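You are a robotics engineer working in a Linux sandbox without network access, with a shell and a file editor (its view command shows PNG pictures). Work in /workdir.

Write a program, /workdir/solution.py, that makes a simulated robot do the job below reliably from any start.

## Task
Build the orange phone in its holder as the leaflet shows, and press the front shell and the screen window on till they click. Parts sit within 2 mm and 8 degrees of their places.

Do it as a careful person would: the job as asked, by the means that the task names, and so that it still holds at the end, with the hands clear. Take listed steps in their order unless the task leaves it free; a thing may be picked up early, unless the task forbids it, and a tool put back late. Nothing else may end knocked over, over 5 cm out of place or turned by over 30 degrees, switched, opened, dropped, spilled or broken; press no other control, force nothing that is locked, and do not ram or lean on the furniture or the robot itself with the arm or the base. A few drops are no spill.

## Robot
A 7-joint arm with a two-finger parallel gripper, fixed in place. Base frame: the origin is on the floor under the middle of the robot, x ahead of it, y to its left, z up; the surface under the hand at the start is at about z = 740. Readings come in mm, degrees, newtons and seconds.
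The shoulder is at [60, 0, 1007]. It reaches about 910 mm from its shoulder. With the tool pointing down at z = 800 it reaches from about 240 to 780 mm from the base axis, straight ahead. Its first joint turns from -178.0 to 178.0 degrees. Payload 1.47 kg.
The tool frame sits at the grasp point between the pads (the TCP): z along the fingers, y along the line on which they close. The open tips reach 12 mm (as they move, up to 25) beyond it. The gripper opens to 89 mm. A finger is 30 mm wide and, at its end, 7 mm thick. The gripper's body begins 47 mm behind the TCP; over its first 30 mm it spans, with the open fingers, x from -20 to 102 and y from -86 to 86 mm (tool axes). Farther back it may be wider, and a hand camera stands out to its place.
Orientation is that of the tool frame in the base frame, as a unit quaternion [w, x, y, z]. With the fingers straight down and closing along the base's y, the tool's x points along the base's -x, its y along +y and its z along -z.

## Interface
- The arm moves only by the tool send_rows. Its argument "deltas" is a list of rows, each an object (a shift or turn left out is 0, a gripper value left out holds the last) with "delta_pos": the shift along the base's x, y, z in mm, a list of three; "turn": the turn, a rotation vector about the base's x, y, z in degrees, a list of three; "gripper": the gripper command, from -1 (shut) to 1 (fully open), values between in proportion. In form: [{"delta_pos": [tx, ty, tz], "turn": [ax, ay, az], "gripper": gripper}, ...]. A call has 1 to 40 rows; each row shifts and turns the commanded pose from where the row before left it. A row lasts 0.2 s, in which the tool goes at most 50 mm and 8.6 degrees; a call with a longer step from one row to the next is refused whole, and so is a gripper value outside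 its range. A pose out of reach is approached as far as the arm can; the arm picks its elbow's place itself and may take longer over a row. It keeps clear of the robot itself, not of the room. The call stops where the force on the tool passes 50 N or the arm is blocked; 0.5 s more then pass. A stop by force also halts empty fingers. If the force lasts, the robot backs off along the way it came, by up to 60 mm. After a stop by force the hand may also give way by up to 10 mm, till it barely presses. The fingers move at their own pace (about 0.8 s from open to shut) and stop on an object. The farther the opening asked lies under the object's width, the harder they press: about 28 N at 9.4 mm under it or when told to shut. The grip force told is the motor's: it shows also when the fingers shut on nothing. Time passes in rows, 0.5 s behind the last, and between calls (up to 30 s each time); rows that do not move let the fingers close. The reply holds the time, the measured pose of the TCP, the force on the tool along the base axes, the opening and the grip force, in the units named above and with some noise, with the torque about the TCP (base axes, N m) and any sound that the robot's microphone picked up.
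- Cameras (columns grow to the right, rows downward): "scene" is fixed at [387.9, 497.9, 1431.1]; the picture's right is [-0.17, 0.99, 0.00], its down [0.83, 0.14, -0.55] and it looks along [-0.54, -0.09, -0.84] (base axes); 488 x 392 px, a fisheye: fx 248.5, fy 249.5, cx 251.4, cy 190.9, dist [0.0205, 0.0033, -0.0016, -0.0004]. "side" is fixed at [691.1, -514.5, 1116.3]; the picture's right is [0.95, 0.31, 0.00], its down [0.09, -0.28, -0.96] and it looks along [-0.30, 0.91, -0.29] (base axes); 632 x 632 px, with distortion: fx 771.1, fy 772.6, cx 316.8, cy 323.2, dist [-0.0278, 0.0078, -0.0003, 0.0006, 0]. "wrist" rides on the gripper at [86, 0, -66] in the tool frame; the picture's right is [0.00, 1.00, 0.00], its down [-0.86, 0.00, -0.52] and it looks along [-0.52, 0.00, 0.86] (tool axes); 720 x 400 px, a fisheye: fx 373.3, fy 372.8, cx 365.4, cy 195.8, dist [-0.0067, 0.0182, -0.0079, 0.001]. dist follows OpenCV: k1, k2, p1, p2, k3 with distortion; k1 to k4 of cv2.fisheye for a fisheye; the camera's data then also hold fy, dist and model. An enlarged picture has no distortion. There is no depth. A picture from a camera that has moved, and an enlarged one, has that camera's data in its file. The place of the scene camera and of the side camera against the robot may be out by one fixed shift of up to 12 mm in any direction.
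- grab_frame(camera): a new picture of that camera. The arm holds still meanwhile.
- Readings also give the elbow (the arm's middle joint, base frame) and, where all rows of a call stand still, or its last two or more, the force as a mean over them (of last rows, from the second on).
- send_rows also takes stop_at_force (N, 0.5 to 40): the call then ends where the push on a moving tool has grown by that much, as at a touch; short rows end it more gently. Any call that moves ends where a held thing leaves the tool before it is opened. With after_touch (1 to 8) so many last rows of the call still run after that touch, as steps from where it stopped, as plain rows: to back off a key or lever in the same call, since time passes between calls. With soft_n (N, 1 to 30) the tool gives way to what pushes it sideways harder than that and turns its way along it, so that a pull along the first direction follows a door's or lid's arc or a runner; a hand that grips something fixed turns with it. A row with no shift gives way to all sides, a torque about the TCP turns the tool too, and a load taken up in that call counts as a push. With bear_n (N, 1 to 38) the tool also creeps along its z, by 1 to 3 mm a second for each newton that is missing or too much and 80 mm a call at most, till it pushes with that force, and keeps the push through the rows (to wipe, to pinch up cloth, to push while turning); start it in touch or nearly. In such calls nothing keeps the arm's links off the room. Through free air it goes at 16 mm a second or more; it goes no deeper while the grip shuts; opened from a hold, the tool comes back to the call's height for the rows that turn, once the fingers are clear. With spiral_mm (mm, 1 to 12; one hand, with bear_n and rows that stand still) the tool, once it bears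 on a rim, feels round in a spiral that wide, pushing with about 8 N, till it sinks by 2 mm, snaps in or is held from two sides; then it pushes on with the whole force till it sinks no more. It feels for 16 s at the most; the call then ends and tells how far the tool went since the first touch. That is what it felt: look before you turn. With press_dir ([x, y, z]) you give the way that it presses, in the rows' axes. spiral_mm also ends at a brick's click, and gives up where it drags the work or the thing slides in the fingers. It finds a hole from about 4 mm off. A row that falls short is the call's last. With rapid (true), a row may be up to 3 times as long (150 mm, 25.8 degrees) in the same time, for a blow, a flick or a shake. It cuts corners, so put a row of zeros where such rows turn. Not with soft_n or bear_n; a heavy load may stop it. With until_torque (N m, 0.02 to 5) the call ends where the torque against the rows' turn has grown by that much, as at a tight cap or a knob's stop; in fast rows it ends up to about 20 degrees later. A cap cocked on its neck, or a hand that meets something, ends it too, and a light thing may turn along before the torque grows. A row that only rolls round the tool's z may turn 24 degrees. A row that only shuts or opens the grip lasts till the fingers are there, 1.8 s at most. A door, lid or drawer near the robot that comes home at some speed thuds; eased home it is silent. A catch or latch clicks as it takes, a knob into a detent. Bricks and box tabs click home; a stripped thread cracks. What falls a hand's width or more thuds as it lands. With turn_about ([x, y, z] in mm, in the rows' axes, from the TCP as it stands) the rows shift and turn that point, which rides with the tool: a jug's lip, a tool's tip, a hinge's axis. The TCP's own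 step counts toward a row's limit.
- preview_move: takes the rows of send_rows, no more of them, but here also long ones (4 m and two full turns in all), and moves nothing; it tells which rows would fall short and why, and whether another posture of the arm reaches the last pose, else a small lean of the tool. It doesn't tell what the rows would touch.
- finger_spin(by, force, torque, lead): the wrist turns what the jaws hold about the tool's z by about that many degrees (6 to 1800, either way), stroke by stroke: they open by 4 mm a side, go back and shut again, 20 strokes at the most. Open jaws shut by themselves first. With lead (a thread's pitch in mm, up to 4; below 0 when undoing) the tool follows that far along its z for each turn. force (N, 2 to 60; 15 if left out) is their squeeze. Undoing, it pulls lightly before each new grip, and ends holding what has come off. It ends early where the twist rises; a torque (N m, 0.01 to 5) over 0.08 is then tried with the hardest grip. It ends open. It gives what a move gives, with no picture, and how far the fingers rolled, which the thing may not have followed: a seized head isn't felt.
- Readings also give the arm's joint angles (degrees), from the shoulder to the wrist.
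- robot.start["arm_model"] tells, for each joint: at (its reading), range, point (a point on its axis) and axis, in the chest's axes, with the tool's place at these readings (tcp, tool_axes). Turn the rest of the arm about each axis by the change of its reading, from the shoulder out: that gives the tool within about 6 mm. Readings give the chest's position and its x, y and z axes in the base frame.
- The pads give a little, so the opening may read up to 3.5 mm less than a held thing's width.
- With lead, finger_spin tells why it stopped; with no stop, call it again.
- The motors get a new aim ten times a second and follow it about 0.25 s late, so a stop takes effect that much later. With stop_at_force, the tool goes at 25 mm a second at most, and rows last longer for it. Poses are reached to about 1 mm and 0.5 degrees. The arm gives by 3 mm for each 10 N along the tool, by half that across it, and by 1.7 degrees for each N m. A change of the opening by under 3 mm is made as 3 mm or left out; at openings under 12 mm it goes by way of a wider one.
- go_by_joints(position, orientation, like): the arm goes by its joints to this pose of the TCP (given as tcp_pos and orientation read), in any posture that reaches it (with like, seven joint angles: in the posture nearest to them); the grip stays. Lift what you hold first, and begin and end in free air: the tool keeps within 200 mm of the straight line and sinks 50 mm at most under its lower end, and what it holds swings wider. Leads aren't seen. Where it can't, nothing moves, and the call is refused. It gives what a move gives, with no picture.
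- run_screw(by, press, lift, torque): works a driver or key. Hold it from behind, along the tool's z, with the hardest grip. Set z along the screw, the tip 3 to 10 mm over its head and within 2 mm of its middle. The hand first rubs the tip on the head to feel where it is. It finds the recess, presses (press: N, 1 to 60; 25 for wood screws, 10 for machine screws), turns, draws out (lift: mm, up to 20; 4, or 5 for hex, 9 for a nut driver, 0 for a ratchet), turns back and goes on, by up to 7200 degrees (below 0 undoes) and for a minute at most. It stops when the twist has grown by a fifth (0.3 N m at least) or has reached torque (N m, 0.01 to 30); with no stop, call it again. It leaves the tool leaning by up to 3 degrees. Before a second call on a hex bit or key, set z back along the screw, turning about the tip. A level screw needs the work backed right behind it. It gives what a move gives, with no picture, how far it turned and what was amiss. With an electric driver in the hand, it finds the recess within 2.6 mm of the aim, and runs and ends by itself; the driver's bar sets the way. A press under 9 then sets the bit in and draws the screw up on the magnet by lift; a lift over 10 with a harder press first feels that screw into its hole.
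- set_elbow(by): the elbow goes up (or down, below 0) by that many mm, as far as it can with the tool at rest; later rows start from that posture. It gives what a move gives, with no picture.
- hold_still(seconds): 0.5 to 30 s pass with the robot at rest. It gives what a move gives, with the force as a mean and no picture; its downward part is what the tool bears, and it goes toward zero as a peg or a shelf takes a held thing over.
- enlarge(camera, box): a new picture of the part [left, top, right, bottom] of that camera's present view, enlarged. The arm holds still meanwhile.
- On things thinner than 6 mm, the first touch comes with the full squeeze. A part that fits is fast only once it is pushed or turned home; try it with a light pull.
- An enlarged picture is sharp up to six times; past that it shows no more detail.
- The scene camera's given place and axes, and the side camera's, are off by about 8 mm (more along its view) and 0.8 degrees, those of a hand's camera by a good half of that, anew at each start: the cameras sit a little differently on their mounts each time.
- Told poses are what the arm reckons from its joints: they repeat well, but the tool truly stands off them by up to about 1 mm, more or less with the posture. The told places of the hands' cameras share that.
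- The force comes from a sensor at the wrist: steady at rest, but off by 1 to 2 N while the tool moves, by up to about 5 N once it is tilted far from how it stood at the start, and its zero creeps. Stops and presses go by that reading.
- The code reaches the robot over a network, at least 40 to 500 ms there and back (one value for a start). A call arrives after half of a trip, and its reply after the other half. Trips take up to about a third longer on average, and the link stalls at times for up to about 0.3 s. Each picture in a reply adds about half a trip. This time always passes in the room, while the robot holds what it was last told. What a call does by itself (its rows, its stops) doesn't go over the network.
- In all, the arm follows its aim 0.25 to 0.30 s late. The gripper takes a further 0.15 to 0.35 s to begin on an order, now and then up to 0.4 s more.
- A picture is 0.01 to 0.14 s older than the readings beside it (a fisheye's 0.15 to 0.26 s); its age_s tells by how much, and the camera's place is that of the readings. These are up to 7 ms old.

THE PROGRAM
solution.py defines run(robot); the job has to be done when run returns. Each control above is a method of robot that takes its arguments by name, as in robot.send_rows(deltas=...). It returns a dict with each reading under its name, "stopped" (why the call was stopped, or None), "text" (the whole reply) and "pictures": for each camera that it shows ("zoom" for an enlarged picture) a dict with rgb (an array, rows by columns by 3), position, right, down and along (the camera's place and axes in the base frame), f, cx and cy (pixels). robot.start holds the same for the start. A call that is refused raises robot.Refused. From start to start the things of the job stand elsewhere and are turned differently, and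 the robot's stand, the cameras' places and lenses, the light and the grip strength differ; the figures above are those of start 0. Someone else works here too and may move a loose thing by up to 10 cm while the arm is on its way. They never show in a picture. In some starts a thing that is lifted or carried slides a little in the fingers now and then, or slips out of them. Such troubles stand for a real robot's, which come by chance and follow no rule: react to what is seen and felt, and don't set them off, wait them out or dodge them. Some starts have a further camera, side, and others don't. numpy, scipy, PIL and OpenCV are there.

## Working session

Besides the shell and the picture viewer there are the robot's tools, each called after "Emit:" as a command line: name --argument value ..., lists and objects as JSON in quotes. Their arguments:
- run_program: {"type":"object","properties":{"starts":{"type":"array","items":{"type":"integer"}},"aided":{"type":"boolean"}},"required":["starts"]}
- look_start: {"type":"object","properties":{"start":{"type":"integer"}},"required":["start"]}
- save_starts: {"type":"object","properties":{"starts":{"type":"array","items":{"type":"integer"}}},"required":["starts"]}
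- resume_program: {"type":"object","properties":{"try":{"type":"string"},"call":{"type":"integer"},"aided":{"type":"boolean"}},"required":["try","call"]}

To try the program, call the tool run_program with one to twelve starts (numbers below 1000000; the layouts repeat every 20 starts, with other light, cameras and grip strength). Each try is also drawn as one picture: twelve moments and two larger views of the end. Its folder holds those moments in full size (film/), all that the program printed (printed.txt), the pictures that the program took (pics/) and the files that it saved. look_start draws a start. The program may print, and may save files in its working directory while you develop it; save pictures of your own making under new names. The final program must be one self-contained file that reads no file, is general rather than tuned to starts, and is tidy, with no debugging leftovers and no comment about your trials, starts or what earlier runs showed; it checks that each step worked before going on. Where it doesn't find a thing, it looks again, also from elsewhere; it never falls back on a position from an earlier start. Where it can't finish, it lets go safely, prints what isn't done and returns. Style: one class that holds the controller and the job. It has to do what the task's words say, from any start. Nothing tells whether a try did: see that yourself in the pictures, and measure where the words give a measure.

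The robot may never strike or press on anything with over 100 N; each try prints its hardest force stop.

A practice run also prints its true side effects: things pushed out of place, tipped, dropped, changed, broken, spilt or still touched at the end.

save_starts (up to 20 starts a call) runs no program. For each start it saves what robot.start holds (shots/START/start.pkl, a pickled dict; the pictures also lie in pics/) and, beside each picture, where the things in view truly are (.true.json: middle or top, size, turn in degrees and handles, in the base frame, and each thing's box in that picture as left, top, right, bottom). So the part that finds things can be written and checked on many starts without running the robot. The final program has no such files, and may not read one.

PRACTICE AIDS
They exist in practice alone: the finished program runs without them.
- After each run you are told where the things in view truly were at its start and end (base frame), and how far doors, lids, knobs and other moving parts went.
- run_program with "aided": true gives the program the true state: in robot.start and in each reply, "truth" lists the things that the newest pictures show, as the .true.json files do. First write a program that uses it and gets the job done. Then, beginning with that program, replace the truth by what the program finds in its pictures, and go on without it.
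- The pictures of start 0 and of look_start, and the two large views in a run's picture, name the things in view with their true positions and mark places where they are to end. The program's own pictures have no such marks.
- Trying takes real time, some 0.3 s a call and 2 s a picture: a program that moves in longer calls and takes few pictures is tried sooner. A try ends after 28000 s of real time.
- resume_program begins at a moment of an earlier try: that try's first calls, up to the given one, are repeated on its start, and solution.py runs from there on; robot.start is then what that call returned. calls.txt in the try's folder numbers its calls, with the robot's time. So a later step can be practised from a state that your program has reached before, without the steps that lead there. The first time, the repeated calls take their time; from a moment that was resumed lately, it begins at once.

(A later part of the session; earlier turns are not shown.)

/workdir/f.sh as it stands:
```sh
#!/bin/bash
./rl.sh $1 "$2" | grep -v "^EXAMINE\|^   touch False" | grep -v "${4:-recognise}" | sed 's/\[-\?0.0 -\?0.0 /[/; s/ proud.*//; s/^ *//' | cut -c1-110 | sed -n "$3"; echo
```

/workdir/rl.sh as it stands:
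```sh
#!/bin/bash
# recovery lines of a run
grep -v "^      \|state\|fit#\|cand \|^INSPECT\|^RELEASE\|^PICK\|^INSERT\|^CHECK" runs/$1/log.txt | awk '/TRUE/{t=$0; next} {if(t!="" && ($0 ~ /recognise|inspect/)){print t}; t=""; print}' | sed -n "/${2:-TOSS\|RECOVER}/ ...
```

Emit:
run_program --starts '[1087,1088,1089,1090,1091,1092,1093,1094,1095,1104]' --aided true

```text
start 1087: the program ran to its end; ended at 1767 s after 610 calls; force stops 0; side effects: none; picture: runs/031_start1087/film.png
truly, at the start (base frame, mm): rear housing middle [519.0, 396.0, 752.0], turned -44.0 degrees; phone cell middle [773.0, 204.0, 756.0], turned -47.0 degrees; ringer middle [817.0, 162.0, 756.0], turned -47.0 degrees; vibrator motor middle [679.0, 111.0, 756.0], turned -47.0 degrees; rear camera middle [719.0, 67.0, 756.0], turned -47.0 degrees; torch diode middle [642.0, 77.0, 756.0], turned -47.0 degrees; torch diode middle [682.0, 33.0, 756.0], turned -47.0 degrees; earphone connector middle [757.0, 20.0, 756.0], turned -47.0 degrees; aerial strip middle [736.0, 131.0, 756.0], turned -47.0 degrees; charging connector middle [722.0, -12.0, 756.0], turned -47.0 degrees; mouthpiece capsule middle [605.0, 43.0, 756.0], turned -47.0 degrees; main board middle [835.0, 89.0, 754.0], turned -47.0 degrees; phone screen middle [431.0, 305.0, 755.0], turned -44.0 degrees; earpiece middle [646.0, -1.0, 755.0], turned -47.0 degrees; call key strip middle [446.0, 188.0, 757.0], turned -44.0 degrees; number pad middle [378.0, 250.0, 757.0], turned -44.0 degrees
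truly, at the end (base frame, mm): rear housing middle [639.0, 229.0, 756.0], turned -45.0 degrees; phone cell middle [629.0, 219.0, 755.0], turned -45.0 degrees; ringer middle [651.0, 257.0, 755.0], turned -53.0 degrees; vibrator motor middle [670.0, 237.0, 755.0], turned -45.0 degrees; rear camera middle [719.0, 67.0, 756.0], turned -47.0 degrees; torch diode middle [642.0, 77.0, 756.0], turned -47.0 degrees; torch diode middle [683.0, 33.0, 756.0], turned -47.0 degrees; earphone connector middle [757.0, 20.0, 756.0], turned -47.0 degrees; aerial strip middle [736.0, 131.0, 756.0], turned -47.0 degrees; charging connector middle [722.0, -12.0, 756.0], turned -47.0 degrees; mouthpiece capsule middle [605.0, 43.0, 756.0], turned -47.0 degrees; main board middle [639.0, 230.0, 760.0], turned -45.0 degrees; phone screen middle [431.0, 305.0, 755.0], turned -44.0 degrees; earpiece middle [646.0, -1.0, 755.0], turned -47.0 degrees; call key strip middle [629.0, 220.0, 763.0], turned -45.0 degrees; number pad middle [378.0, 250.0, 757.0], turned -44.0 degrees
toss motor:2/5R3 toss ringer:2/3R1 toss drag drag drag drag drag drag drag drag drag board:2/3R13 toss call ke:2/3R1 | fitted 6

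start 1088: the program ran to its end; ended at 1277 s after 453 calls; force stops 0; side effects: none; picture: runs/031_start1088/film.png
truly, at the start (base frame, mm): rear housing middle [506.0, 114.0, 752.0], turned -89.0 degrees; phone cell middle [556.0, -191.0, 756.0], turned -90.0 degrees; ringer middle [560.0, -251.0, 756.0], turned -90.0 degrees; vibrator motor middle [424.0, -195.0, 756.0], turned -90.0 degrees; rear camera middle [424.0, -255.0, 756.0], turned -90.0 degrees; torch diode middle [374.0, -195.0, 756.0], turned -90.0 degrees; torch diode middle [374.0, -255.0, 756.0], turned -90.0 degrees; earphone connector middle [420.0, -315.0, 756.0], turned -90.0 degrees; aerial strip middle [480.0, -219.0, 756.0], turned -90.0 degrees; charging connector middle [372.0, -315.0, 756.0], turned -90.0 degrees; mouthpiece capsule middle [324.0, -195.0, 756.0], turned -90.0 degrees; main board middle [524.0, -317.0, 754.0], turned -90.0 degrees; phone screen middle [380.0, 112.0, 755.0], turned -89.0 degrees; earpiece middle [324.0, -255.0, 755.0], turned -90.0 degrees; call key strip middle [308.0, 19.0, 757.0], turned -89.0 degrees; number pad middle [303.0, 111.0, 757.0], turned -89.0 degrees
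truly, at the end (base frame, mm): rear housing middle [464.0, -89.0, 756.0], turned -90.0 degrees; phone cell middle [449.0, -90.0, 755.0], turned -90.0 degrees; ringer middle [492.0, -78.0, 755.0], turned -50.0 degrees; vibrator motor middle [424.0, -196.0, 756.0], turned -90.0 degrees; rear camera middle [511.0, -91.0, 755.0], turned 0.0 degrees; torch diode middle [374.0, -196.0, 756.0], turned -90.0 degrees; torch diode middle [374.0, -256.0, 756.0], turned -90.0 degrees; earphone connector middle [420.0, -316.0, 756.0], turned -90.0 degrees; aerial strip middle [480.0, -220.0, 756.0], turned -89.0 degrees; charging connector middle [372.0, -316.0, 756.0], turned -90.0 degrees; mouthpiece capsule middle [324.0, -196.0, 756.0], turned -90.0 degrees; main board middle [450.0, -136.0, 752.0], turned -88.0 degrees; phone screen middle [380.0, 112.0, 755.0], turned -89.0 degrees; earpiece middle [324.0, -256.0, 755.0], turned -90.0 degrees; call key strip middle [308.0, 19.0, 757.0], turned -89.0 degrees; number pad middle [303.0, 111.0, 757.0], turned -89.0 degrees
toss ringer:2/3R1 toss camera:2/3R1 toss drag drag drag drag drag FAIL board:1/0R13 | fitted 4

start 1089: the program ran to its end; ended at 1528 s after 511 calls; force stops 0; side effects: none; picture: runs/031_start1089/film.png
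truly, at the start (base frame, mm): rear housing middle [421.0, 448.0, 752.0], turned -47.0 degrees; phone cell middle [648.0, 251.0, 756.0], turned -44.0 degrees; ringer middle [694.0, 212.0, 756.0], turned -44.0 degrees; vibrator motor middle [560.0, 153.0, 756.0], turned -44.0 degrees; rear camera middle [603.0, 112.0, 756.0], turned -44.0 degrees; torch diode middle [525.0, 117.0, 756.0], turned -44.0 degrees; torch diode middle [568.0, 76.0, 756.0], turned -44.0 degrees; earphone connector middle [643.0, 67.0, 756.0], turned -44.0 degrees; aerial strip middle [616.0, 177.0, 756.0], turned -44.0 degrees; charging connector middle [610.0, 32.0, 756.0], turned -44.0 degrees; mouthpiece capsule middle [490.0, 81.0, 756.0], turned -44.0 degrees; main board middle [717.0, 140.0, 754.0], turned -44.0 degrees; phone screen middle [329.0, 361.0, 755.0], turned -47.0 degrees; earpiece middle [533.0, 40.0, 755.0], turned -44.0 degrees; call key strip middle [339.0, 244.0, 757.0], turned -47.0 degrees; number pad middle [273.0, 308.0, 757.0], turned -47.0 degrees
truly, at the end (base frame, mm): rear housing middle [533.0, 265.0, 756.0], turned -45.0 degrees; phone cell middle [523.0, 254.0, 755.0], turned -45.0 degrees; ringer middle [544.0, 293.0, 755.0], turned -125.0 degrees; vibrator motor middle [621.0, 105.0, 750.0], turned -51.0 degrees; rear camera middle [655.0, 49.0, 756.0], turned -60.0 degrees; torch diode middle [582.0, 76.0, 756.0], turned -60.0 degrees; torch diode middle [583.0, 299.0, 755.0], turned 135.0 degrees; earphone connector middle [681.0, -5.0, 756.0], turned -60.0 degrees; aerial strip middle [684.0, 110.0, 756.0], turned -59.0 degrees; charging connector middle [639.0, -29.0, 756.0], turned -60.0 degrees; mouthpiece capsule middle [538.0, 51.0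, 756.0], turned -60.0 degrees; main board middle [661.0, 159.0, 749.0], turned -58.0 degrees; phone screen middle [329.0, 361.0, 755.0], turned -47.0 degrees; earpiece middle [568.0, -1.0, 755.0], turned -60.0 degrees; call key strip middle [339.0, 244.0, 757.0], turned -47.0 degrees; number pad middle [273.0, 308.0, 757.0], turned -47.0 degrees
toss ringer:2/3R1 toss right d:2/5R2 toss drag drag drag drag drag drag drag drag drag drag drag drag drag drag drag drag drag drag drag drag FAIL board:1/0R20 | fitted 4

start 1090: the program ran to its end; ended at 1152 s after 498 calls; force stops 0; side effects: none; picture: runs/031_start1090/film.png
truly, at the start (base frame, mm): rear housing middle [524.0, 483.0, 752.0], turned -47.0 degrees; phone cell middle [782.0, 282.0, 756.0], turned -45.0 degrees; ringer middle [827.0, 243.0, 756.0], turned -45.0 degrees; vibrator motor middle [691.0, 187.0, 756.0], turned -45.0 degrees; rear camera middle [734.0, 144.0, 756.0], turned -45.0 degrees; torch diode middle [656.0, 151.0, 756.0], turned -45.0 degrees; torch diode middle [698.0, 109.0, 756.0], turned -45.0 degrees; earphone connector middle [773.0, 99.0, 756.0], turned -45.0 degrees; aerial strip middle [748.0, 209.0, 756.0], turned -45.0 degrees; charging connector middle [739.0, 65.0, 756.0], turned -45.0 degrees; mouthpiece capsule middle [620.0, 116.0, 756.0], turned -45.0 degrees; main board middle [848.0, 171.0, 754.0], turned -45.0 degrees; phone screen middle [431.0, 397.0, 755.0], turned -47.0 degrees; earpiece middle [663.0, 74.0, 755.0], turned -45.0 degrees; call key strip middle [439.0, 279.0, 757.0], turned -47.0 degrees; number pad middle [375.0, 345.0, 757.0], turned -47.0 degrees
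truly, at the end (base frame, mm): rear housing middle [639.0, 300.0, 756.0], turned -45.0 degrees; phone cell middle [629.0, 290.0, 755.0], turned -45.0 degrees; ringer middle [651.0, 328.0, 755.0], turned 102.0 degrees; vibrator motor middle [669.0, 308.0, 755.0], turned -45.0 degrees; rear camera middle [734.0, 144.0, 756.0], turned -45.0 degrees; torch diode middle [656.0, 151.0, 756.0], turned -45.0 degrees; torch diode middle [698.0, 109.0, 756.0], turned -45.0 degrees; earphone connector middle [773.0, 99.0, 756.0], turned -45.0 degrees; aerial strip middle [748.0, 209.0, 756.0], turned -45.0 degrees; charging connector middle [739.0, 65.0, 756.0], turned -45.0 degrees; mouthpiece capsule middle [620.0, 116.0, 756.0], turned -45.0 degrees; main board middle [639.0, 300.0, 760.0], turned -45.0 degrees; phone screen middle [431.0, 397.0, 755.0], turned -47.0 degrees; earpiece middle [663.0, 74.0, 755.0], turned -45.0 degrees; call key strip middle [628.0, 290.0, 763.0], turned -45.0 degrees; number pad middle [375.0, 345.0, 757.0], turned -47.0 degrees
toss motor:2/4R1 toss ringer:2/9R4 toss board:2/3R1 toss call ke:2/3R1 | fitted 6

start 1091: the program ran to its end; ended at 1650 s after 528 calls; force stops 0; side effects: none; picture: runs/031_start1091/film.png
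truly, at the start (base frame, mm): rear housing middle [384.0, 409.0, 752.0], turned -46.0 degrees; phone cell middle [629.0, 217.0, 756.0], turned -42.0 degrees; ringer middle [676.0, 180.0, 756.0], turned -42.0 degrees; vibrator motor middle [543.0, 117.0, 756.0], turned -42.0 degrees; rear camera middle [588.0, 77.0, 756.0], turned -42.0 degrees; torch diode middle [510.0, 80.0, 756.0], turned -42.0 degrees; torch diode middle [554.0, 40.0, 756.0], turned -42.0 degrees; earphone connector middle [629.0, 33.0, 756.0], turned -42.0 degrees; aerial strip middle [599.0, 142.0, 756.0], turned -42.0 degrees; charging connector middle [597.0, -2.0, 756.0], turned -42.0 degrees; mouthpiece capsule middle [476.0, 43.0, 756.0], turned -42.0 degrees; main board middle [701.0, 109.0, 754.0], turned -42.0 degrees; phone screen middle [294.0, 321.0, 755.0], turned -46.0 degrees; earpiece middle [520.0, 3.0, 755.0], turned -42.0 degrees; call key strip middle [305.0, 203.0, 757.0], turned -46.0 degrees; number pad middle [239.0, 267.0, 757.0], turned -46.0 degrees
truly, at the end (base frame, mm): rear housing middle [498.0, 229.0, 756.0], turned -45.0 degrees; phone cell middle [488.0, 219.0, 755.0], turned -45.0 degrees; ringer middle [509.0, 257.0, 755.0], turned 123.0 degrees; vibrator motor middle [578.0, 96.0, 756.0], turned -49.0 degrees; rear camera middle [617.0, 51.0, 756.0], turned -49.0 degrees; torch diode middle [540.0, 64.0, 756.0], turned -49.0 degrees; torch diode middle [579.0, 18.0, 756.0], turned -49.0 degrees; earphone connector middle [653.0, 4.0, 756.0], turned -49.0 degrees; aerial strip middle [635.0, 115.0, 756.0], turned -49.0 degrees; charging connector middle [450.0, 191.0, 755.0], turned 134.0 degrees; mouthpiece capsule middle [502.0, 31.0, 756.0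], turned -49.0 degrees; main board middle [603.0, 162.0, 749.0], turned -47.0 degrees; phone screen middle [294.0, 321.0, 755.0], turned -46.0 degrees; earpiece middle [542.0, -14.0, 755.0], turned -49.0 degrees; call key strip middle [305.0, 203.0, 757.0], turned -46.0 degrees; number pad middle [239.0, 267.0, 757.0], turned -46.0 degrees
toss ringer:2/3R1 toss chargin:2/7R3 toss drag drag drag drag drag drag drag drag drag drag drag drag drag drag drag FAIL board:1/0R20 | fitted 4

start 1092: the program ran to its end; ended at 1208 s after 450 calls; force stops 0; side effects: none; picture: runs/031_start1092/film.png
truly, at the start (base frame, mm): rear housing middle [426.0, 519.0, 752.0], turned -46.0 degrees; phone cell middle [676.0, 304.0, 756.0], turned -47.0 degrees; ringer middle [720.0, 263.0, 756.0], turned -47.0 degrees; vibrator motor middle [583.0, 211.0, 756.0], turned -47.0 degrees; rear camera middle [624.0, 167.0, 756.0], turned -47.0 degrees; torch diode middle [547.0, 176.0, 756.0], turned -47.0 degrees; torch diode middle [588.0, 133.0, 756.0], turned -47.0 degrees; earphone connector middle [662.0, 121.0, 756.0], turned -47.0 degrees; aerial strip middle [640.0, 232.0, 756.0], turned -47.0 degrees; charging connector middle [628.0, 88.0, 756.0], turned -47.0 degrees; mouthpiece capsule middle [510.0, 142.0, 756.0], turned -47.0 degrees; main board middle [739.0, 191.0, 754.0], turned -47.0 degrees; phone screen middle [336.0, 431.0, 755.0], turned -46.0 degrees; earpiece middle [551.0, 98.0, 755.0], turned -47.0 degrees; call key strip middle [347.0, 314.0, 757.0], turned -46.0 degrees; number pad middle [281.0, 377.0, 757.0], turned -46.0 degrees
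truly, at the end (base frame, mm): rear housing middle [533.0, 336.0, 756.0], turned -45.0 degrees; phone cell middle [523.0, 326.0, 755.0], turned -45.0 degrees; ringer middle [544.0, 364.0, 755.0], turned -98.0 degrees; vibrator motor middle [583.0, 211.0, 756.0], turned -47.0 degrees; rear camera middle [624.0, 167.0, 756.0], turned -47.0 degrees; torch diode middle [547.0, 176.0, 756.0], turned -47.0 degrees; torch diode middle [588.0, 133.0, 756.0], turned -47.0 degrees; earphone connector middle [662.0, 121.0, 756.0], turned -47.0 degrees; aerial strip middle [498.0, 301.0, 755.0], turned 135.0 degrees; charging connector middle [628.0, 88.0, 756.0], turned -47.0 degrees; mouthpiece capsule middle [510.0, 142.0, 756.0], turned -47.0 degrees; main board middle [590.0, 301.0, 747.0], turned -46.0 degrees; phone screen middle [336.0, 431.0, 755.0], turned -46.0 degrees; earpiece middle [551.0, 98.0, 755.0], turned -47.0 degrees; call key strip middle [347.0, 314.0, 757.0], turned -46.0 degrees; number pad middle [281.0, 377.0, 757.0], turned -46.0 degrees
toss ringer:2/3R1 toss aerial:2/9R4 toss FAIL board:1/0R13 | fitted 4

start 1093: the program ran to its end; ended at 1209 s after 490 calls; force stops 0; side effects: none; picture: runs/031_start1093/film.png
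truly, at the start (base frame, mm): rear housing middle [444.0, 416.0, 752.0], turned -43.0 degrees; phone cell middle [700.0, 212.0, 756.0], turned -45.0 degrees; ringer middle [745.0, 172.0, 756.0], turned -45.0 degrees; vibrator motor middle [609.0, 116.0, 756.0], turned -45.0 degrees; rear camera middle [652.0, 73.0, 756.0], turned -45.0 degrees; torch diode middle [574.0, 80.0, 756.0], turned -45.0 degrees; torch diode middle [616.0, 38.0, 756.0], turned -45.0 degrees; earphone connector middle [691.0, 28.0, 756.0], turned -45.0 degrees; aerial strip middle [666.0, 138.0, 756.0], turned -45.0 degrees; charging connector middle [657.0, -6.0, 756.0], turned -45.0 degrees; mouthpiece capsule middle [539.0, 45.0, 756.0], turned -45.0 degrees; main board middle [766.0, 100.0, 754.0], turned -45.0 degrees; phone screen middle [359.0, 324.0, 755.0], turned -43.0 degrees; earpiece middle [581.0, 3.0, 755.0], turned -45.0 degrees; call key strip middle [376.0, 207.0, 757.0], turned -43.0 degrees; number pad middle [306.0, 267.0, 757.0], turned -43.0 degrees
truly, at the end (base frame, mm): rear housing middle [569.0, 230.0, 756.0], turned -45.0 degrees; phone cell middle [558.0, 220.0, 755.0], turned -45.0 degrees; ringer middle [580.0, 258.0, 755.0], turned 125.0 degrees; vibrator motor middle [599.0, 237.0, 755.0], turned -46.0 degrees; rear camera middle [652.0, 73.0, 756.0], turned -45.0 degrees; torch diode middle [574.0, 81.0, 756.0], turned -45.0 degrees; torch diode middle [617.0, 38.0, 756.0], turned -45.0 degrees; earphone connector middle [691.0, 28.0, 756.0], turned -45.0 degrees; aerial strip middle [666.0, 139.0, 756.0], turned -45.0 degrees; charging connector middle [658.0, -6.0, 756.0], turned -45.0 degrees; mouthpiece capsule middle [539.0, 45.0, 756.0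], turned -45.0 degrees; main board middle [569.0, 230.0, 760.0], turned -45.0 degrees; phone screen middle [585.0, 248.0, 762.0], turned -45.0 degrees; earpiece middle [581.0, 3.0, 755.0], turned -45.0 degrees; call key strip middle [376.0, 207.0, 757.0], turned -43.0 degrees; number pad middle [306.0, 267.0, 757.0], turned -43.0 degrees
toss motor:2/3R1 toss ringer:2/9R4 toss board:2/3R1 toss screen:2/3R1 | fitted 6

start 1094: the program ran to its end; ended at 1693 s after 590 calls; force stops 0; side effects: none; picture: runs/031_start1094/film.png
truly, at the start (base frame, mm): rear housing middle [435.0, 418.0, 752.0], turned -44.0 degrees; phone cell middle [700.0, 215.0, 756.0], turned -50.0 degrees; ringer middle [742.0, 172.0, 756.0], turned -50.0 degrees; vibrator motor middle [601.0, 128.0, 756.0], turned -50.0 degrees; rear camera middle [640.0, 82.0, 756.0], turned -50.0 degrees; torch diode middle [563.0, 96.0, 756.0], turned -50.0 degrees; torch diode middle [601.0, 50.0, 756.0], turned -50.0 degrees; earphone connector middle [675.0, 33.0, 756.0], turned -50.0 degrees; aerial strip middle [660.0, 145.0, 756.0], turned -50.0 degrees; charging connector middle [638.0, 2.0, 756.0], turned -50.0 degrees; mouthpiece capsule middle [524.0, 64.0, 756.0], turned -50.0 degrees; main board middle [756.0, 98.0, 754.0], turned -50.0 degrees; phone screen middle [347.0, 328.0, 755.0], turned -44.0 degrees; earpiece middle [563.0, 18.0, 755.0], turned -50.0 degrees; call key strip middle [362.0, 210.0, 757.0], turned -44.0 degrees; number pad middle [294.0, 272.0, 757.0], turned -44.0 degrees
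truly, at the end (base frame, mm): rear housing middle [569.0, 229.0, 756.0], turned -45.0 degrees; phone cell middle [559.0, 219.0, 755.0], turned -45.0 degrees; ringer middle [580.0, 257.0, 755.0], turned 79.0 degrees; vibrator motor middle [601.0, 128.0, 756.0], turned -50.0 degrees; rear camera middle [603.0, 262.0, 755.0], turned -45.0 degrees; torch diode middle [563.0, 96.0, 756.0], turned -50.0 degrees; torch diode middle [601.0, 50.0, 756.0], turned -50.0 degrees; earphone connector middle [675.0, 33.0, 756.0], turned -50.0 degrees; aerial strip middle [660.0, 145.0, 756.0], turned -50.0 degrees; charging connector middle [638.0, 2.0, 756.0], turned -50.0 degrees; mouthpiece capsule middle [524.0, 64.0, 756.0], turned -50.0 degrees; main board middle [569.0, 230.0, 760.0], turned -45.0 degrees; phone screen middle [348.0, 329.0, 755.0], turned -44.0 degrees; earpiece middle [563.0, 18.0, 755.0], turned -50.0 degrees; call key strip middle [363.0, 212.0, 757.0], turned -44.0 degrees; number pad middle [538.0, 199.0, 763.0], turned -45.0 degrees
toss ringer:2/11R5 toss camera:2/11R5 toss board:2/3R1 toss number :2/3R1 | fitted 6

start 1095: the program ran to its end; ended at 1406 s after 508 calls; force stops 0; side effects: none; picture: runs/031_start1095/film.png
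truly, at the start (base frame, mm): rear housing middle [453.0, 339.0, 752.0], turned -51.0 degrees; phone cell middle [705.0, 136.0, 756.0], turned -46.0 degrees; ringer middle [750.0, 96.0, 756.0], turned -46.0 degrees; vibrator motor middle [614.0, 41.0, 756.0], turned -46.0 degrees; rear camera middle [656.0, -2.0, 756.0], turned -46.0 degrees; torch diode middle [578.0, 6.0, 756.0], turned -46.0 degrees; torch diode middle [620.0, -37.0, 756.0], turned -46.0 degrees; earphone connector middle [695.0, -48.0, 756.0], turned -46.0 degrees; aerial strip middle [671.0, 63.0, 756.0], turned -46.0 degrees; charging connector middle [661.0, -81.0, 756.0], turned -46.0 degrees; mouthpiece capsule middle [542.0, -29.0, 756.0], turned -46.0 degrees; main board middle [771.0, 24.0, 754.0], turned -46.0 degrees; phone screen middle [355.0, 260.0, 755.0], turned -51.0 degrees; earpiece middle [584.0, -72.0, 755.0], turned -46.0 degrees; call key strip middle [355.0, 142.0, 757.0], turned -51.0 degrees; number pad middle [295.0, 212.0, 757.0], turned -51.0 degrees
truly, at the end (base frame, mm): rear housing middle [568.0, 159.0, 756.0], turned -45.0 degrees; phone cell middle [558.0, 148.0, 755.0], turned -45.0 degrees; ringer middle [580.0, 187.0, 755.0], turned -83.0 degrees; vibrator motor middle [654.0, 14.0, 756.0], turned -54.0 degrees; rear camera middle [603.0, 190.0, 755.0], turned 135.0 degrees; torch diode middle [614.0, -16.0, 756.0], turned -54.0 degrees; torch diode middle [650.0, -64.0, 756.0], turned -54.0 degrees; earphone connector middle [722.0, -85.0, 756.0], turned -54.0 degrees; aerial strip middle [713.0, 27.0, 756.0], turned -53.0 degrees; charging connector middle [683.0, -113.0, 756.0], turned -54.0 degrees; mouthpiece capsule middle [574.0, -45.0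, 756.0], turned -54.0 degrees; main board middle [690.0, 81.0, 749.0], turned -51.0 degrees; phone screen middle [355.0, 260.0, 755.0], turned -51.0 degrees; earpiece middle [609.0, -94.0, 755.0], turned -54.0 degrees; call key strip middle [355.0, 142.0, 757.0], turned -51.0 degrees; number pad middle [295.0, 212.0, 757.0], turned -51.0 degrees
toss ringer:2/3R1 toss camera:2/5R2 toss drag drag drag drag drag drag drag drag drag drag drag drag drag drag drag drag FAIL board:1/0R18 | fitted 4

start 1104: the program ran to its end; ended at 3034 s after 1016 calls; force stops 0; side effects: none; picture: runs/031_start1104/film.png
truly, at the start (base frame, mm): rear housing middle [514.0, 128.0, 752.0], turned -92.0 degrees; phone cell middle [538.0, -200.0, 756.0], turned -85.0 degrees; ringer middle [548.0, -259.0, 756.0], turned -85.0 degrees; vibrator motor middle [407.0, -216.0, 756.0], turned -85.0 degrees; rear camera middle [413.0, -275.0, 756.0], turned -85.0 degrees; torch diode middle [357.0, -220.0, 756.0], turned -85.0 degrees; torch diode middle [363.0, -280.0, 756.0], turned -85.0 degrees; earphone connector middle [414.0, -335.0, 756.0], turned -85.0 degrees; aerial strip middle [465.0, -235.0, 756.0], turned -85.0 degrees; charging connector middle [366.0, -340.0, 756.0], turned -85.0 degrees; mouthpiece capsule middle [308.0, -224.0, 756.0], turned -85.0 degrees; main board middle [518.0, -328.0, 754.0], turned -85.0 degrees; phone screen middle [388.0, 132.0, 755.0], turned -92.0 degrees; earpiece middle [313.0, -284.0, 755.0], turned -85.0 degrees; call key strip middle [311.0, 43.0, 757.0], turned -92.0 degrees; number pad middle [311.0, 135.0, 757.0], turned -92.0 degrees
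truly, at the end (base frame, mm): rear housing middle [467.0, -78.0, 760.0], turned -99.0 degrees; phone cell middle [453.0, -76.0, 759.0], turned -99.0 degrees; ringer middle [494.0, 105.0, 749.0], turned 121.0 degrees; vibrator motor middle [408.0, -218.0, 756.0], turned -86.0 degrees; rear camera middle [412.0, -278.0, 756.0], turned -86.0 degrees; torch diode middle [517.0, -87.0, 761.0], turned -117.0 degrees; torch diode middle [362.0, -282.0, 756.0], turned -86.0 degrees; earphone connector middle [413.0, -338.0, 756.0], turned -86.0 degrees; aerial strip middle [465.0, -238.0, 756.0], turned -86.0 degrees; charging connector middle [365.0, -342.0, 756.0], turned -86.0 degrees; mouthpiece capsule middle [308.0, -225.0, 756.0], turned -86.0 degrees; main board middle [483.0, -147.0, 752.0], turned -110.0 degrees; phone screen middle [387.0, 132.0, 755.0], turned -92.0 degrees; earpiece middle [312.0, -285.0, 755.0], turned -86.0 degrees; call key strip middle [309.0, 43.0, 757.0], turned -92.0 degrees; number pad middle [310.0, 135.0, 757.0], turned -92.0 degrees
toss FAIL ringer:1/40R20 toss drag left di:2/9R5 toss drag drag drag drag drag drag drag FAIL board:1/0R14 | fitted 4
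```

```bash
cd /workdir; for r in 1087 1088 1089 1092; do ./f.sh 031_start$r "TOSS board" 1,26p "recognise\|^   examine"; done
```

```text
TOSS board [40.2 1.4 0] 27.24255094345245
RECOVER board
arrivals#322 ['[52.1 8]', '[238.0 46]']
TRUE [52.2 7.3 -0] yaw -0 tilt 20 [740.0, 759.0]
RESCUE ('board', 'top') [51.7 8.0 -3][-0.2 19.7 -0] 0
touch True tip 0.3
drag True [23.7 8.2 9][2.9 9.0 -0]
TRUE [52.2 4.5 -0] yaw -2 tilt 19 [740.0, 760.0]
RESCUE ('board', 'top') [52.3 5.9 -0][4.0 15.5 -1] 0
touch True tip 0.7
drag True [28.0 6.1 8][2.2 16.3 -2]
TRUE [52.2 4.5 -0] yaw -2 tilt 19 [740.0, 760.0]
RESCUE ('board', 'top') [51.3 5.3 3][2.6 15.5 -1] 1
grips [(0, 20, 0, '0.3'), (0, 32, 0, '0.3'), (0, 45, 0, '0.5'), (0, 10, 0, '0.3'), (-180, 10, 0, '0.3')]
TRUE [52.2 4.5 -0] yaw -2 tilt 19 [740.0, 760.0]
RESCUE ('board', 'top') [51.2 4.7 -2][-0.6 19.0 -1] 2
grips []
arrivals#370 []
TRUE [52.2 4.5 -0] yaw -2 tilt 19 [740.0, 760.0]
RESCUE ('board', 'top') [51.4 5.0 -1][-0.5 19.0 -1] 3
touch True tip 0.5
drag True [26.8 5.4 9][1.8 18.0 -4]
TRUE [52.2 4.5 -0] yaw -2 tilt 19 [740.0, 760.0]
RESCUE ('board', 'top') [51.4 5.5 3][3.4 17.6 -1] 4
drag True [51.4 5.5 3][3.4 17.6 -1]
TRUE [52.2 4.5 -0] yaw -2 tilt 19 [740.0, 760.0]

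TOSS board [33.6 2.4 0] 11.75291492308868
RECOVER board
arrivals#290 ['[42.6 1]', '[227.7 68]']
TRUE [46.0 2.0 1] yaw 0 tilt 24 [740.0, 764.0]
RESCUE ('board', 'top') [45.9 2.7 0][-0.7 24.3 0] 0
touch True tip 3.1
drag True [28.7 2.9 9][-0.4 30.9 -0]
TRUE [46.0 0.0 1] yaw 0 tilt 23 [740.0, 764.0]
RESCUE ('board', 'top') [46.3 0.7 -0][-0.8 22.0 -0] 0
touch True tip 3.5
drag True [29.0 0.9 9][-1.2 30.9 -2]
TRUE [47.0 -0.9 1] yaw 0 tilt 25 [740.0, 764.0]
RESCUE ('board', 'top') [46.7 -0.4 -0][-0.1 24.7 0] 1
touch True tip 3.5
drag True [32.0 -17.2 7][-1.1 30.9 -1]
TRUE [46.1 -14.9 1] yaw 2 tilt 25 [740.0, 764.0]
RESCUE ('board', 'top') [45.5 -13.5 -0][-0.6 25.4 1] 0
touch True tip 3.7
drag True [28.2 -13.3 9][-2.7 18.5 1]
TRUE [46.1 -14.9 1] yaw 2 tilt 25 [740.0, 764.0]
RESCUE ('board', 'top') [46.2 -13.7 -0][2.7 23.4 1] 1
drag False [46.2 -13.7 -0][2.7 23.4 1]
grips []
arrivals#340 []
TRUE [46.1 -14.9 1] yaw 2 tilt 25 [740.0, 764.0]
RESCUE ('board', 'top') [45.5 -13.8 -1][-0.6 25.4 1] 2

TOSS board [78.5 3.1 0] 6.2148495672755
RECOVER board
arrivals#309 ['[68.8 7]', '[218.4 49]']
TRUE [65.5 5.6 -0] yaw -0 tilt 20 [740.0, 760.0]
RESCUE ('board', 'top') [65.9 6.4 -2][0.0 -19.9 -0] 0
touch True tip 0.7
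drag True [74.0 14.9 -0][4.2 -0.0 -0]
TRUE [67.0 12.7 -1] yaw -0 tilt 18 [740.0, 758.0]
RESCUE ('board', 'top') [66.6 13.2 -3][-0.0 -17.5 0] 0
touch True tip -0.2
drag True [87.3 -9.6 5][-0.9 -12.8 -0]
TRUE [69.8 -4.2 -1] yaw 2 tilt 18 [740.0, 758.0]
RESCUE ('board', 'top') [69.3 -3.8 -3][0.2 -17.7 2] 0
touch True tip -0.7
drag True [91.5 -3.8 6][-1.4 -12.1 2]
TRUE [74.0 -4.2 -1] yaw 2 tilt 18 [740.0, 758.0]
RESCUE ('board', 'top') [73.7 -3.6 -4][0.0 -17.7 1] 0
touch True tip -0.8
drag True [73.7 4.3 -0][3.7 0.0 1]
TRUE [74.0 1.4 -1] yaw 2 tilt 17 [740.0, 757.0]
RESCUE ('board', 'top') [73.6 2.7 -4][0.1 -17.2 2] 0
touch True tip -0.9
drag True [79.2 8.3 -0][3.9 0.0 2]
TRUE [78.3 7.0 -1] yaw 1 tilt 17 [740.0, 757.0]
RESCUE ('board', 'top') [78.0 7.6 -2][0.0 -17.2 1] 0
touch True tip -0.8

TOSS board [64.5 17.5 0] 12.02443325132738
RECOVER board
arrivals#337 ['[63.8 12]', '[249.0 50]']
TRUE [64.6 15.5 -3] yaw -1 tilt 12 [740.0, 753.0]
RESCUE ('board', 'top') [64.6 15.4 -4][-0.4 11.8 -0] 0
drag False [64.6 15.4 -4][-0.4 11.8 -0]
grips []
TRUE [64.6 15.5 -3] yaw -1 tilt 12 [740.0, 753.0]
TRUE [64.6 15.5 -3] yaw -1 tilt 12 [740.0, 753.0]
RESCUE ('board', 'top') [64.3 15.4 -4][-0.4 11.7 -0] 0
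drag False [64.3 15.4 -4][-0.4 11.7 -0]
grips []
TRUE [64.6 15.5 -3] yaw -1 tilt 12 [740.0, 753.0]
RESCUE ('board', 'top') [64.5 15.4 -4][-0.3 11.5 -0] 0
drag False [64.5 15.4 -4][-0.3 11.5 -0]
grips []
arrivals#359 ['[63.2 23]', '[1.8 -3]', '[250.1 50]', '[127.8 75]']
TRUE [64.6 15.5 -3] yaw -1 tilt 12 [740.0, 753.0]
RESCUE ('board', 'top') [64.4 15.4 -6][-0.3 11.8 -0] 0
drag False [64.4 15.4 -6][-0.3 11.8 -0]
grips []
TRUE [64.6 15.5 -3] yaw -1 tilt 12 [740.0, 753.0]
TRUE [64.6 15.5 -3] yaw -1 tilt 12 [740.0, 753.0]
RESCUE ('board', 'top') [64.4 15.4 -4][-0.3 11.8 -0] 0
drag False [64.4 15.4 -4][-0.3 11.8 -0]
grips []
```

```bash
cd /workdir; ./f.sh 031_start1104 "TOSS ringer" 1,24p "recognise\|^   examine"; ./f.sh 031_start1104 "TOSS left" 1,50p "recognise\|^   examine\|touch";  ./f.sh 031_start1094 "TOSS ringer" 1,60p "recognise\|^   examine\|touch\|grips"
```

```text
TOSS ringer [125.2 65.7 0] 55
RECOVER ringer
arrivals#127 ['[146.9 77]']
TRUE [147.2 77.6 -1] yaw 157 tilt 180 [746.0, 752.0]
RESCUE ('ringer', 'back') [147.6 77.6 -4][0] 0
grips [(60, 32, 0, '0.5'), (-60, 32, 0, '0.5'), (-45, 32, 0, '0.9'), (60, 45, 0, '1.5'), (-45, 45, 0, '0.5')]
touch True tip -3.5
touch True part-seat [-204.9 -12.7 -6] [-0.1 -0.1 57]
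touch True part-seat [-204.9 -12.7 -6] [-0.1 -0.1 57]
TRUE [-217.7 14.9 -1] yaw -145 tilt 180 [746.0, 752.0]
RESCUE ('ringer', 'back') [-217.6 15.9 -4][57] 0
grips [(0, 58, 88, '0.5'), (0, 20, 0, '0.5'), (15, 20, 0, '0.5'), (30, 20, 0, '0.5'), (45, 20, 0, '0.5')]
touch True tip -3.8
touch True part-seat [-194.1 -3.4 -5] [-0.9 2.1 23]
touch True part-seat [-194.1 -3.2 -5] [-0.9 2.1 23]
TRUE [-205.7 23.9 -1] yaw -179 tilt 180 [746.0, 752.0]
RESCUE ('ringer', 'back') [-205.5 24.5 -4][23] 0
grips [(0, 58, 88, '0.5'), (0, 20, 0, '0.5'), (15, 20, 0, '0.5'), (30, 20, 0, '0.5'), (45, 20, 0, '0.5')]
touch True tip -3.4
touch True part-seat [-183.7 3.0 -5] [-0.8 1.9 21]
touch True part-seat [-183.7 3.1 -5] [-0.8 1.9 21]
TRUE [-196.7 29.9 -1] yaw 149 tilt 180 [746.0, 752.0]
RESCUE ('ringer', 'back') [-196.3 31.0 -4][21] 0
grips [(0, 20, 0, '0.5'), (15, 20, 0, '0.5'), (30, 20, 0, '0.5'), (45, 20, 0, '0.5'), (60, 20, 0, '0.5')]

TOSS left diode [118.2 -98.1 0] 25
RECOVER left diode
arrivals#648 ['[121.1 -117]', '[132.0 -109]']
TRUE [121.1 -116.3 -0] yaw 124 tilt 90 [746.0, 755.0]
RESCUE ('left diode', 'side') [120.6 -116.6 -4][-51] 0
grips [(-180, 20, 0, '0.5'), (0, 32, 0, '0.5'), (-180, 32, 0, '0.5'), (-180, 45, 0, '0.5'), (-180, 10, 0, '0.5
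TRUE [-218.7 15.9 -0] yaw -126 tilt 90 [746.0, 755.0]
RESCUE ('left diode', 'side') [-217.9 16.0 -4][58] 0
grips [(0, 20, 0, '0.5'), (0, 32, 0, '0.5'), (0, 45, 0, '0.8'), (0, 10, 0, '0.5'), (0, 58, 65, '2.2')]
TRUE [-218.7 14.9 -0] yaw -125 tilt 90 [746.0, 755.0]
RESCUE ('left diode', 'side') [-218.1 15.6 -4][55] 1
grips [(0, 20, 0, '0.5'), (0, 32, 0, '0.5'), (0, 45, 0, '0.8'), (0, 10, 0, '0.5'), (0, 58, 65, '2.2')]
TRUE [-217.7 15.9 -0] yaw -122 tilt 90 [746.0, 755.0]
RESCUE ('left diode', 'side') [-217.4 15.5 -4][57] 2
drag True [-217.4 23.5 -4][57]
TRUE [-216.7 86.9 -1] yaw -146 tilt 0 [746.0, 752.0]
TRUE [-216.7 86.9 -1] yaw -146 tilt 0 [746.0, 752.0]
arrivals#742 ['[-215.6 87]', '[-222.5 -108]', '[-222.2 -54]', '[-121.4 97]', '[-122.8 38]']
TRUE [-216.7 86.9 -1] yaw -146 tilt 0 [746.0, 752.0]
RESCUE ('left diode', 'top') [-216.5 87.1 -4][34] 0
grips [(0, 32, 0, '0.5'), (0, 45, 0, '0.5'), (90, 10, 0, '0.5'), (-180, 10, 0, '0.5'), (15, 32, 0, '0.5')]
TRUE [-216.7 14.9 -1] yaw 178 tilt 0 [746.0, 752.0]
recover True
ASSEMBLE left diode
TRUE [-216.7 14.9 -1] yaw 178 tilt 0 [746.0, 752.0]
inspect [-216.4 14.4 -3][-1]
pick True low 1.7 lean 30 dz 0
insert True
check True
ASSEMBLE board
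TRUE [237.7 53.8 4] yaw 5 tilt 0 [753.0, 756.0]
inspect [238.6 52.6 1][4]
pick True low -1.6 lean 10 dz 0
TOSS board [56.7 15.4 0] 10.29186792707818
RECOVER board
arrivals#827 ['[60.9 12]', '[237.7 61]']
TRUE [60.7 13.9 2] yaw -6 tilt 5 [746.0, 757.0]
RESCUE ('board', 'top') [60.2 13.7 -4][-7.6 3.6 -5] 0
drag True [54.5 19.3 1][0.6 12.9 -6]
TRUE [60.7 14.9 2] yaw -6 tilt 5 [746.0, 757.0]
RESCUE ('board', 'top') [60.5 14.5 0][-2.2 4.4 -6] 1
drag False [60.5 14.5 0][-2.2 4.4 -6]
grips [(0, 20, 0, '1.6'), (-180, 20, 0, '1.6'), (0, 32, 0, '1.6'), (0, 10, 0, '1.6'), (-180, 10, 0, '1.6')]
TRUE [59.7 14.9 2] yaw -6 tilt 5 [746.0, 757.0]
RESCUE ('board', 'top') [59.6 15.3 0][-2.0 4.8 -6] 2
grips [(-180, 20, 0, '2.0'), (-180, 10, 0, '2.0'), (-180, 32, 0, '2.0'), (0, 10, 0, '2.1'), (0, 20, 0, '2.1')]
arrivals#875 ['[12.0 -9]']
TRUE [57.7 16.9 2] yaw -13 tilt 4 [746.0, 758.0]
TRUE [57.7 16.9 2] yaw -13 tilt 4 [746.0, 758.0]
RESCUE ('board', 'top') [56.7 15.6 -4][-10.5 7.0 -12] 0

TOSS ringer [141.2 82.8 0] 25
RECOVER ringer
arrivals#127 ['[168.2 106]']
TRUE [167.4 106.8 -1] yaw 87 tilt 180 [746.0, 752.0]
RESCUE ('ringer', 'back') [168.4 106.3 -4][0] 0
TRUE [-229.8 3.4 -1] yaw 177 tilt 180 [746.0, 752.0]
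RESCUE ('ringer', 'back') [-229.5 4.3 -4][91] 0
TRUE [-236.8 3.5 -1] yaw -3 tilt 180 [746.0, 752.0]
RESCUE ('ringer', 'back') [-234.7 4.3 -4][-58] 0
TRUE [-226.9 10.5 5] yaw 124 tilt 90 [742.0, 770.0]
RESCUE ('ringer', 'side') [-225.2 11.4 -4][-55] 0
TRUE [-229.0 5.5 5] yaw -89 tilt 90 [742.0, 770.0]
RESCUE ('ringer', 'side') [-227.6 6.6 -4][91] 0
TRUE [-241.8 4.2 -1] yaw -146 tilt 0 [746.0, 752.0]
TRUE [-241.8 4.2 -1] yaw -146 tilt 0 [746.0, 752.0]
recover True
ASSEMBLE ringer
TRUE [-241.8 4.2 -1] yaw -146 tilt 0 [746.0, 752.0]
inspect [-239.8 4.9 -3][91]
pick True low 1.1 lean 25 dz 0
insert True
check True
ASSEMBLE camera
TRUE [152.4 -54.7 5] yaw -5 tilt 0 [753.0, 759.0]
inspect [154.2 -55.2 2][-5]
pick True low 2.4 lean 25 dz 0
TOSS camera [78.8 17.7 0] 25
RECOVER camera
arrivals#296 ['[73.6 20]', '[100.1 -200]', '[156.5 -56]']
TRUE [71.4 19.9 0] yaw -65 tilt 90 [746.0, 756.0]
RESCUE ('camera', 'side') [72.6 19.4 -4][-65] 0
TRUE [-230.5 5.1 0] yaw 91 tilt 90 [746.0, 756.0]
RESCUE ('camera', 'side') [-229.0 5.7 -4][91] 0
TRUE [-233.3 5.1 -1] yaw 92 tilt 180 [746.0, 752.0]
RESCUE ('camera', 'back') [-232.0 5.4 -4][91] 0
TRUE [-227.0 8.6 0] yaw 7 tilt 90 [746.0, 756.0]
RESCUE ('camera', 'side') [-225.9 9.9 -4][7] 0
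TRUE [-227.7 5.1 0] yaw 91 tilt 90 [746.0, 756.0]
RESCUE ('camera', 'side') [-226.6 5.8 -4][91] 0
TRUE [-233.3 3.7 -1] yaw 91 tilt 0 [746.0, 752.0]
recover True
ASSEMBLE camera
TRUE [-233.3 3.7 -1] yaw 91 tilt 0 [746.0, 752.0]
inspect [-232.0 4.9 -4][91]
pick True low 2.6 lean 25 dz 0
insert True
check True
ASSEMBLE board
TRUE [223.2 38.1 3] yaw -5 tilt 0 [753.0, 756.0]
inspect [224.8 38.1 2][-5]
pick True low -1.5 lean 10 dz 0
TOSS board [18.4 -3.1 0] 3.383754241665486
RECOVER board
arrivals#455 ['[18.4 -0]', '[226.2 44]']
TRUE [17.3 -3.9 12] yaw -12 tilt 4 [757.0, 768.0]
RESCUE ('board', 'top') [19.0 -3.9 10][1.7 -4.0 -11] 0
TRUE [224.6 39.5 3] yaw -5 tilt 0 [753.0, 756.0]
recover True
ASSEMBLE board
TRUE [224.6 39.5 3] yaw -5 tilt 0 [753.0, 756.0]
```

```bash
cd /workdir; awk '/^RESCUE/{n++} n==2||n==3' runs/031_start1104/log.txt | grep -v "TRUE\|state\|fit#" | cut -c1-330 | sed -n 1,24p; awk '/^RESCUE/{n++} n==24' runs/031_start1104/log.txt | grep -v "TRUE\|state\|fit#" | cut -c1-200 | sed -n 1,12p
```

```text
RESCUE ('ringer', 'back') [-217.69 15.96 -4.15][-0.00 0.00 57.45] 0
      157 send t=397.2 p=[438.2, 83.0, 877.5] F=[0.0, 0.7, -0.5] o=88.4   
      158 go_b t=404.3 p=[438.5, 82.4, 877.4] F=[-0.4, 0.3, -0.2] o=88.4 [-115, 34, 122, 159, -82, 30, 75]  
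      159 send t=407.6 p=[505.5, 126.1, 947.8] F=[-0.1, 0.6, -0.3] o=88.4 [-85, 27, 108, 130, -38, 54, 45]  
   grips [(0, 58, 88, '0.5'), (0, 20, 0, '0.5'), (15, 20, 0, '0.5'), (30, 20, 0, '0.5'), (45, 20, 0, '0.5')]
      161 send t=412.9 p=[504.6, 127.0, 1043.7] F=[-0.5, 0.5, -0.5] o=88.4   
      162 go_b t=419.2 p=[504.8, 126.8, 1043.9] F=[-0.1, 0.8, -0.1] o=88.4 [111, 45, -116, 118, 43, 75, -16]  
      163 send t=425.1 p=[473.4, 116.5, 786.3] F=[-0.3, 0.7, -0.6] o=27.3 [120, -26, -122, 147, 104, 31, -167]  
      164 send t=431.1 p=[473.5, 116.7, 772.2] F=[-0.4, 0.6, -0.3] o=27.3  T26 
   touch True tip -3.84 proud -11.84
      165 send t=433.1 p=[472.3, 116.9, 773.1] F=[0.0, 0.9, -0.9] o=27.3   
      166 send t=435.2 p=[473.3, 116.7, 772.9] F=[-0.2, 0.9, -0.8] o=27.3   
      167 send t=436.7 p=[473.4, 116.7, 772.9] F=[-0.4, 0.9, -0.6] o=19.9   
      168 send t=439.7 p=[472.8, 117.2, 802.5] F=[-0.3, 0.8, -0.9] o=19.9 [116, -22, -118, 148, 102, 33, -162]  
      169 send t=441.8 p=[476.9, 113.7, 801.3] F=[-0.4, 0.9, -0.7] o=19.9 [174, -5, -163, 156, 165, 39, -176]  {'out of reach, approached as far as the arm can': 'row 6 (row 6: joint 1, 7 at its end (1 is at the shoulder); short by 1.0 mm and 3.0 degree'}
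      170 send t=450.8 p=[476.7, 110.7, 778.3] F=[-0.3, 0.7, -0.6] o=19.9   
      171 send t=454.3 p=[477.1, 110.2, 773.5] F=[-0.8, 0.7, 0.0] o=19.9  T14 
   touch True part-seat [-194.14 -3.46 -5.62] [-0.91 2.16 23.02]
      172 send t=456.6 p=[477.3, 110.2, 773.5] F=[-0.7, 0.4, 0.4] o=19.9  T7 
   touch True part-seat [-194.14 -3.26 -5.62] [-0.91 2.16 23.02]
RELEASE ringer
      173 send t=458.1 p=[477.3, 110.3, 773.4] F=[-0.4, 0.7, -0.6] o=25.6   
      174 send t=459.8 p=[477.3, 110.5, 791.1] F=[-0.1, 0.6, -0.6] o=25.6   
EXAMINE [-206.42 24.41 -4.15][-0.00 0.00 23.20] 8
RESCUE ('left diode', 'side') [-217.46 15.55 -4.15][-0.00 0.00 57.56] 2
      731 send t=2155.7 p=[505.1, 125.8, 948.2] F=[-0.5, 1.0, -0.6] o=88.8 [113, 39, -105, 129, 44, 57, -16]  
      733 send t=2172.1 p=[481.1, 127.4, 792.9] F=[-0.5, 0.9, -0.4] o=0.0 [99, 33, -65, 143, 104, 10, -58]  
      734 send t=2176.6 p=[480.9, 128.5, 782.9] F=[-0.4, 0.7, -0.3] o=0.0  T18 
   touch True tip 4.35 proud -3.66
      735 send t=2179.5 p=[488.3, 127.7, 781.8] F=[-0.6, 0.8, -0.3] o=0.0 [96, 37, -63, 141, 108, 12, -60]  
RELEASE left diode
      736 send t=2181.1 p=[488.3, 127.4, 799.8] F=[-0.5, 0.8, -0.4] o=0.0   
   drag True [-217.46 23.55 -4.15][-0.00 0.00 57.56]
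EXAMINE [-217.46 23.55 -4.15][-0.00 0.00 57.56] 8
      737 send t=2184.2 p=[448.3, 127.6, 821.6] F=[-0.4, 0.6, 0.1] o=88.8 [111, 19, -72, 150, 97, -3, -54]  
   recognise 0.14 side [-206.55 25.73 -4.12][-0.00 0.00 116.83]
```

```bash
cd /workdir; for r in 1087 1104; do awk '/TOSS board/{f=1} f' runs/031_start$r/log.txt | grep -A4 "recognise" | grep "recognise\|fit#\|examine" | cut -c1-150 | sed 's/d=.*at//' | head -15; done
```

```text
   recognise 0.93 top [51.72 8.20 -2.48][-0.26 19.76 -0.20]
   fit#130 board/top f=0.92  [51.89 7.99 -2.54] [-0.26 19.76 -0.20]
   examine ('top', '[51.73 8.09 -3.25][-0.26 19.76 -0.20]')
   recognise 0.58 top [51.59 6.19 4.96][4.09 15.58 -1.79]
   fit#155 board/top f=0.57  [52.66 5.98 4.64] [3.97 15.61 -2.66]
   examine ('top', '[52.33 5.99 -0.06][4.09 15.58 -1.79]')
   recognise 0.66 top [51.54 5.27 2.28][2.66 15.56 -1.54]
   fit#180 board/top f=0.61  [51.22 5.29 2.37] [2.74 15.55 -1.00]
   examine ('top', '[51.35 5.30 3.78][2.66 15.56 -1.54]')
   recognise 0.91 top [51.23 4.80 -2.01][-0.60 19.01 -1.81]
   recognise 0.93 top [51.47 4.98 -2.32][-0.55 19.03 -1.80]
   fit#230 board/top f=0.91  [51.37 5.07 -2.29] [-0.56 19.03 -1.82]
   examine ('top', '[51.46 5.02 -1.87][-0.55 19.03 -1.80]')
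   recognise 0.63 top [51.42 5.67 3.86][3.46 17.64 -1.33]
   fit#255 board/top f=0.58  [51.41 5.42 3.84] [3.56 17.62 -0.67]
   recognise 0.65 top [60.22 13.88 -4.34][-7.66 3.60 -5.65]
   recognise 0.87 top [60.58 14.77 0.23][-2.28 4.48 -6.20]
   fit#227 board/top f=0.86  [60.53 14.41 0.24] [-2.28 4.48 -6.23]
   examine ('top', '[60.57 14.59 0.43][-2.28 4.48 -6.20]')
   recognise 0.88 top [59.68 15.48 0.88][-2.00 4.86 -6.13]
   recognise 0.44 top [43.79 19.72 4.70][2.83 1.33 -12.76]
   examine None
   recognise 0.61 top [56.75 15.69 -5.86][-10.55 7.08 -12.68]
   fit#301 board/top f=0.61  [56.45 15.59 -5.80] [-10.55 7.08 -12.68]
   examine ('top', '[56.76 15.64 -4.48][-10.55 7.08 -12.68]')
   recognise 0.79 top [56.35 17.60 -0.85][-4.23 2.09 -20.06]
   fit#326 board/top f=0.80  [55.98 17.64 -0.83] [-4.22 2.10 -19.84]
   examine ('top', '[56.37 17.61 0.75][-4.23 2.09 -20.06]')
   recognise 0.86 top [56.52 18.39 0.39][-2.98 2.64 -19.87]
   fit#351 board/top f=0.86  [56.51 17.98 0.41] [-2.98 2.64 -19.85]
```

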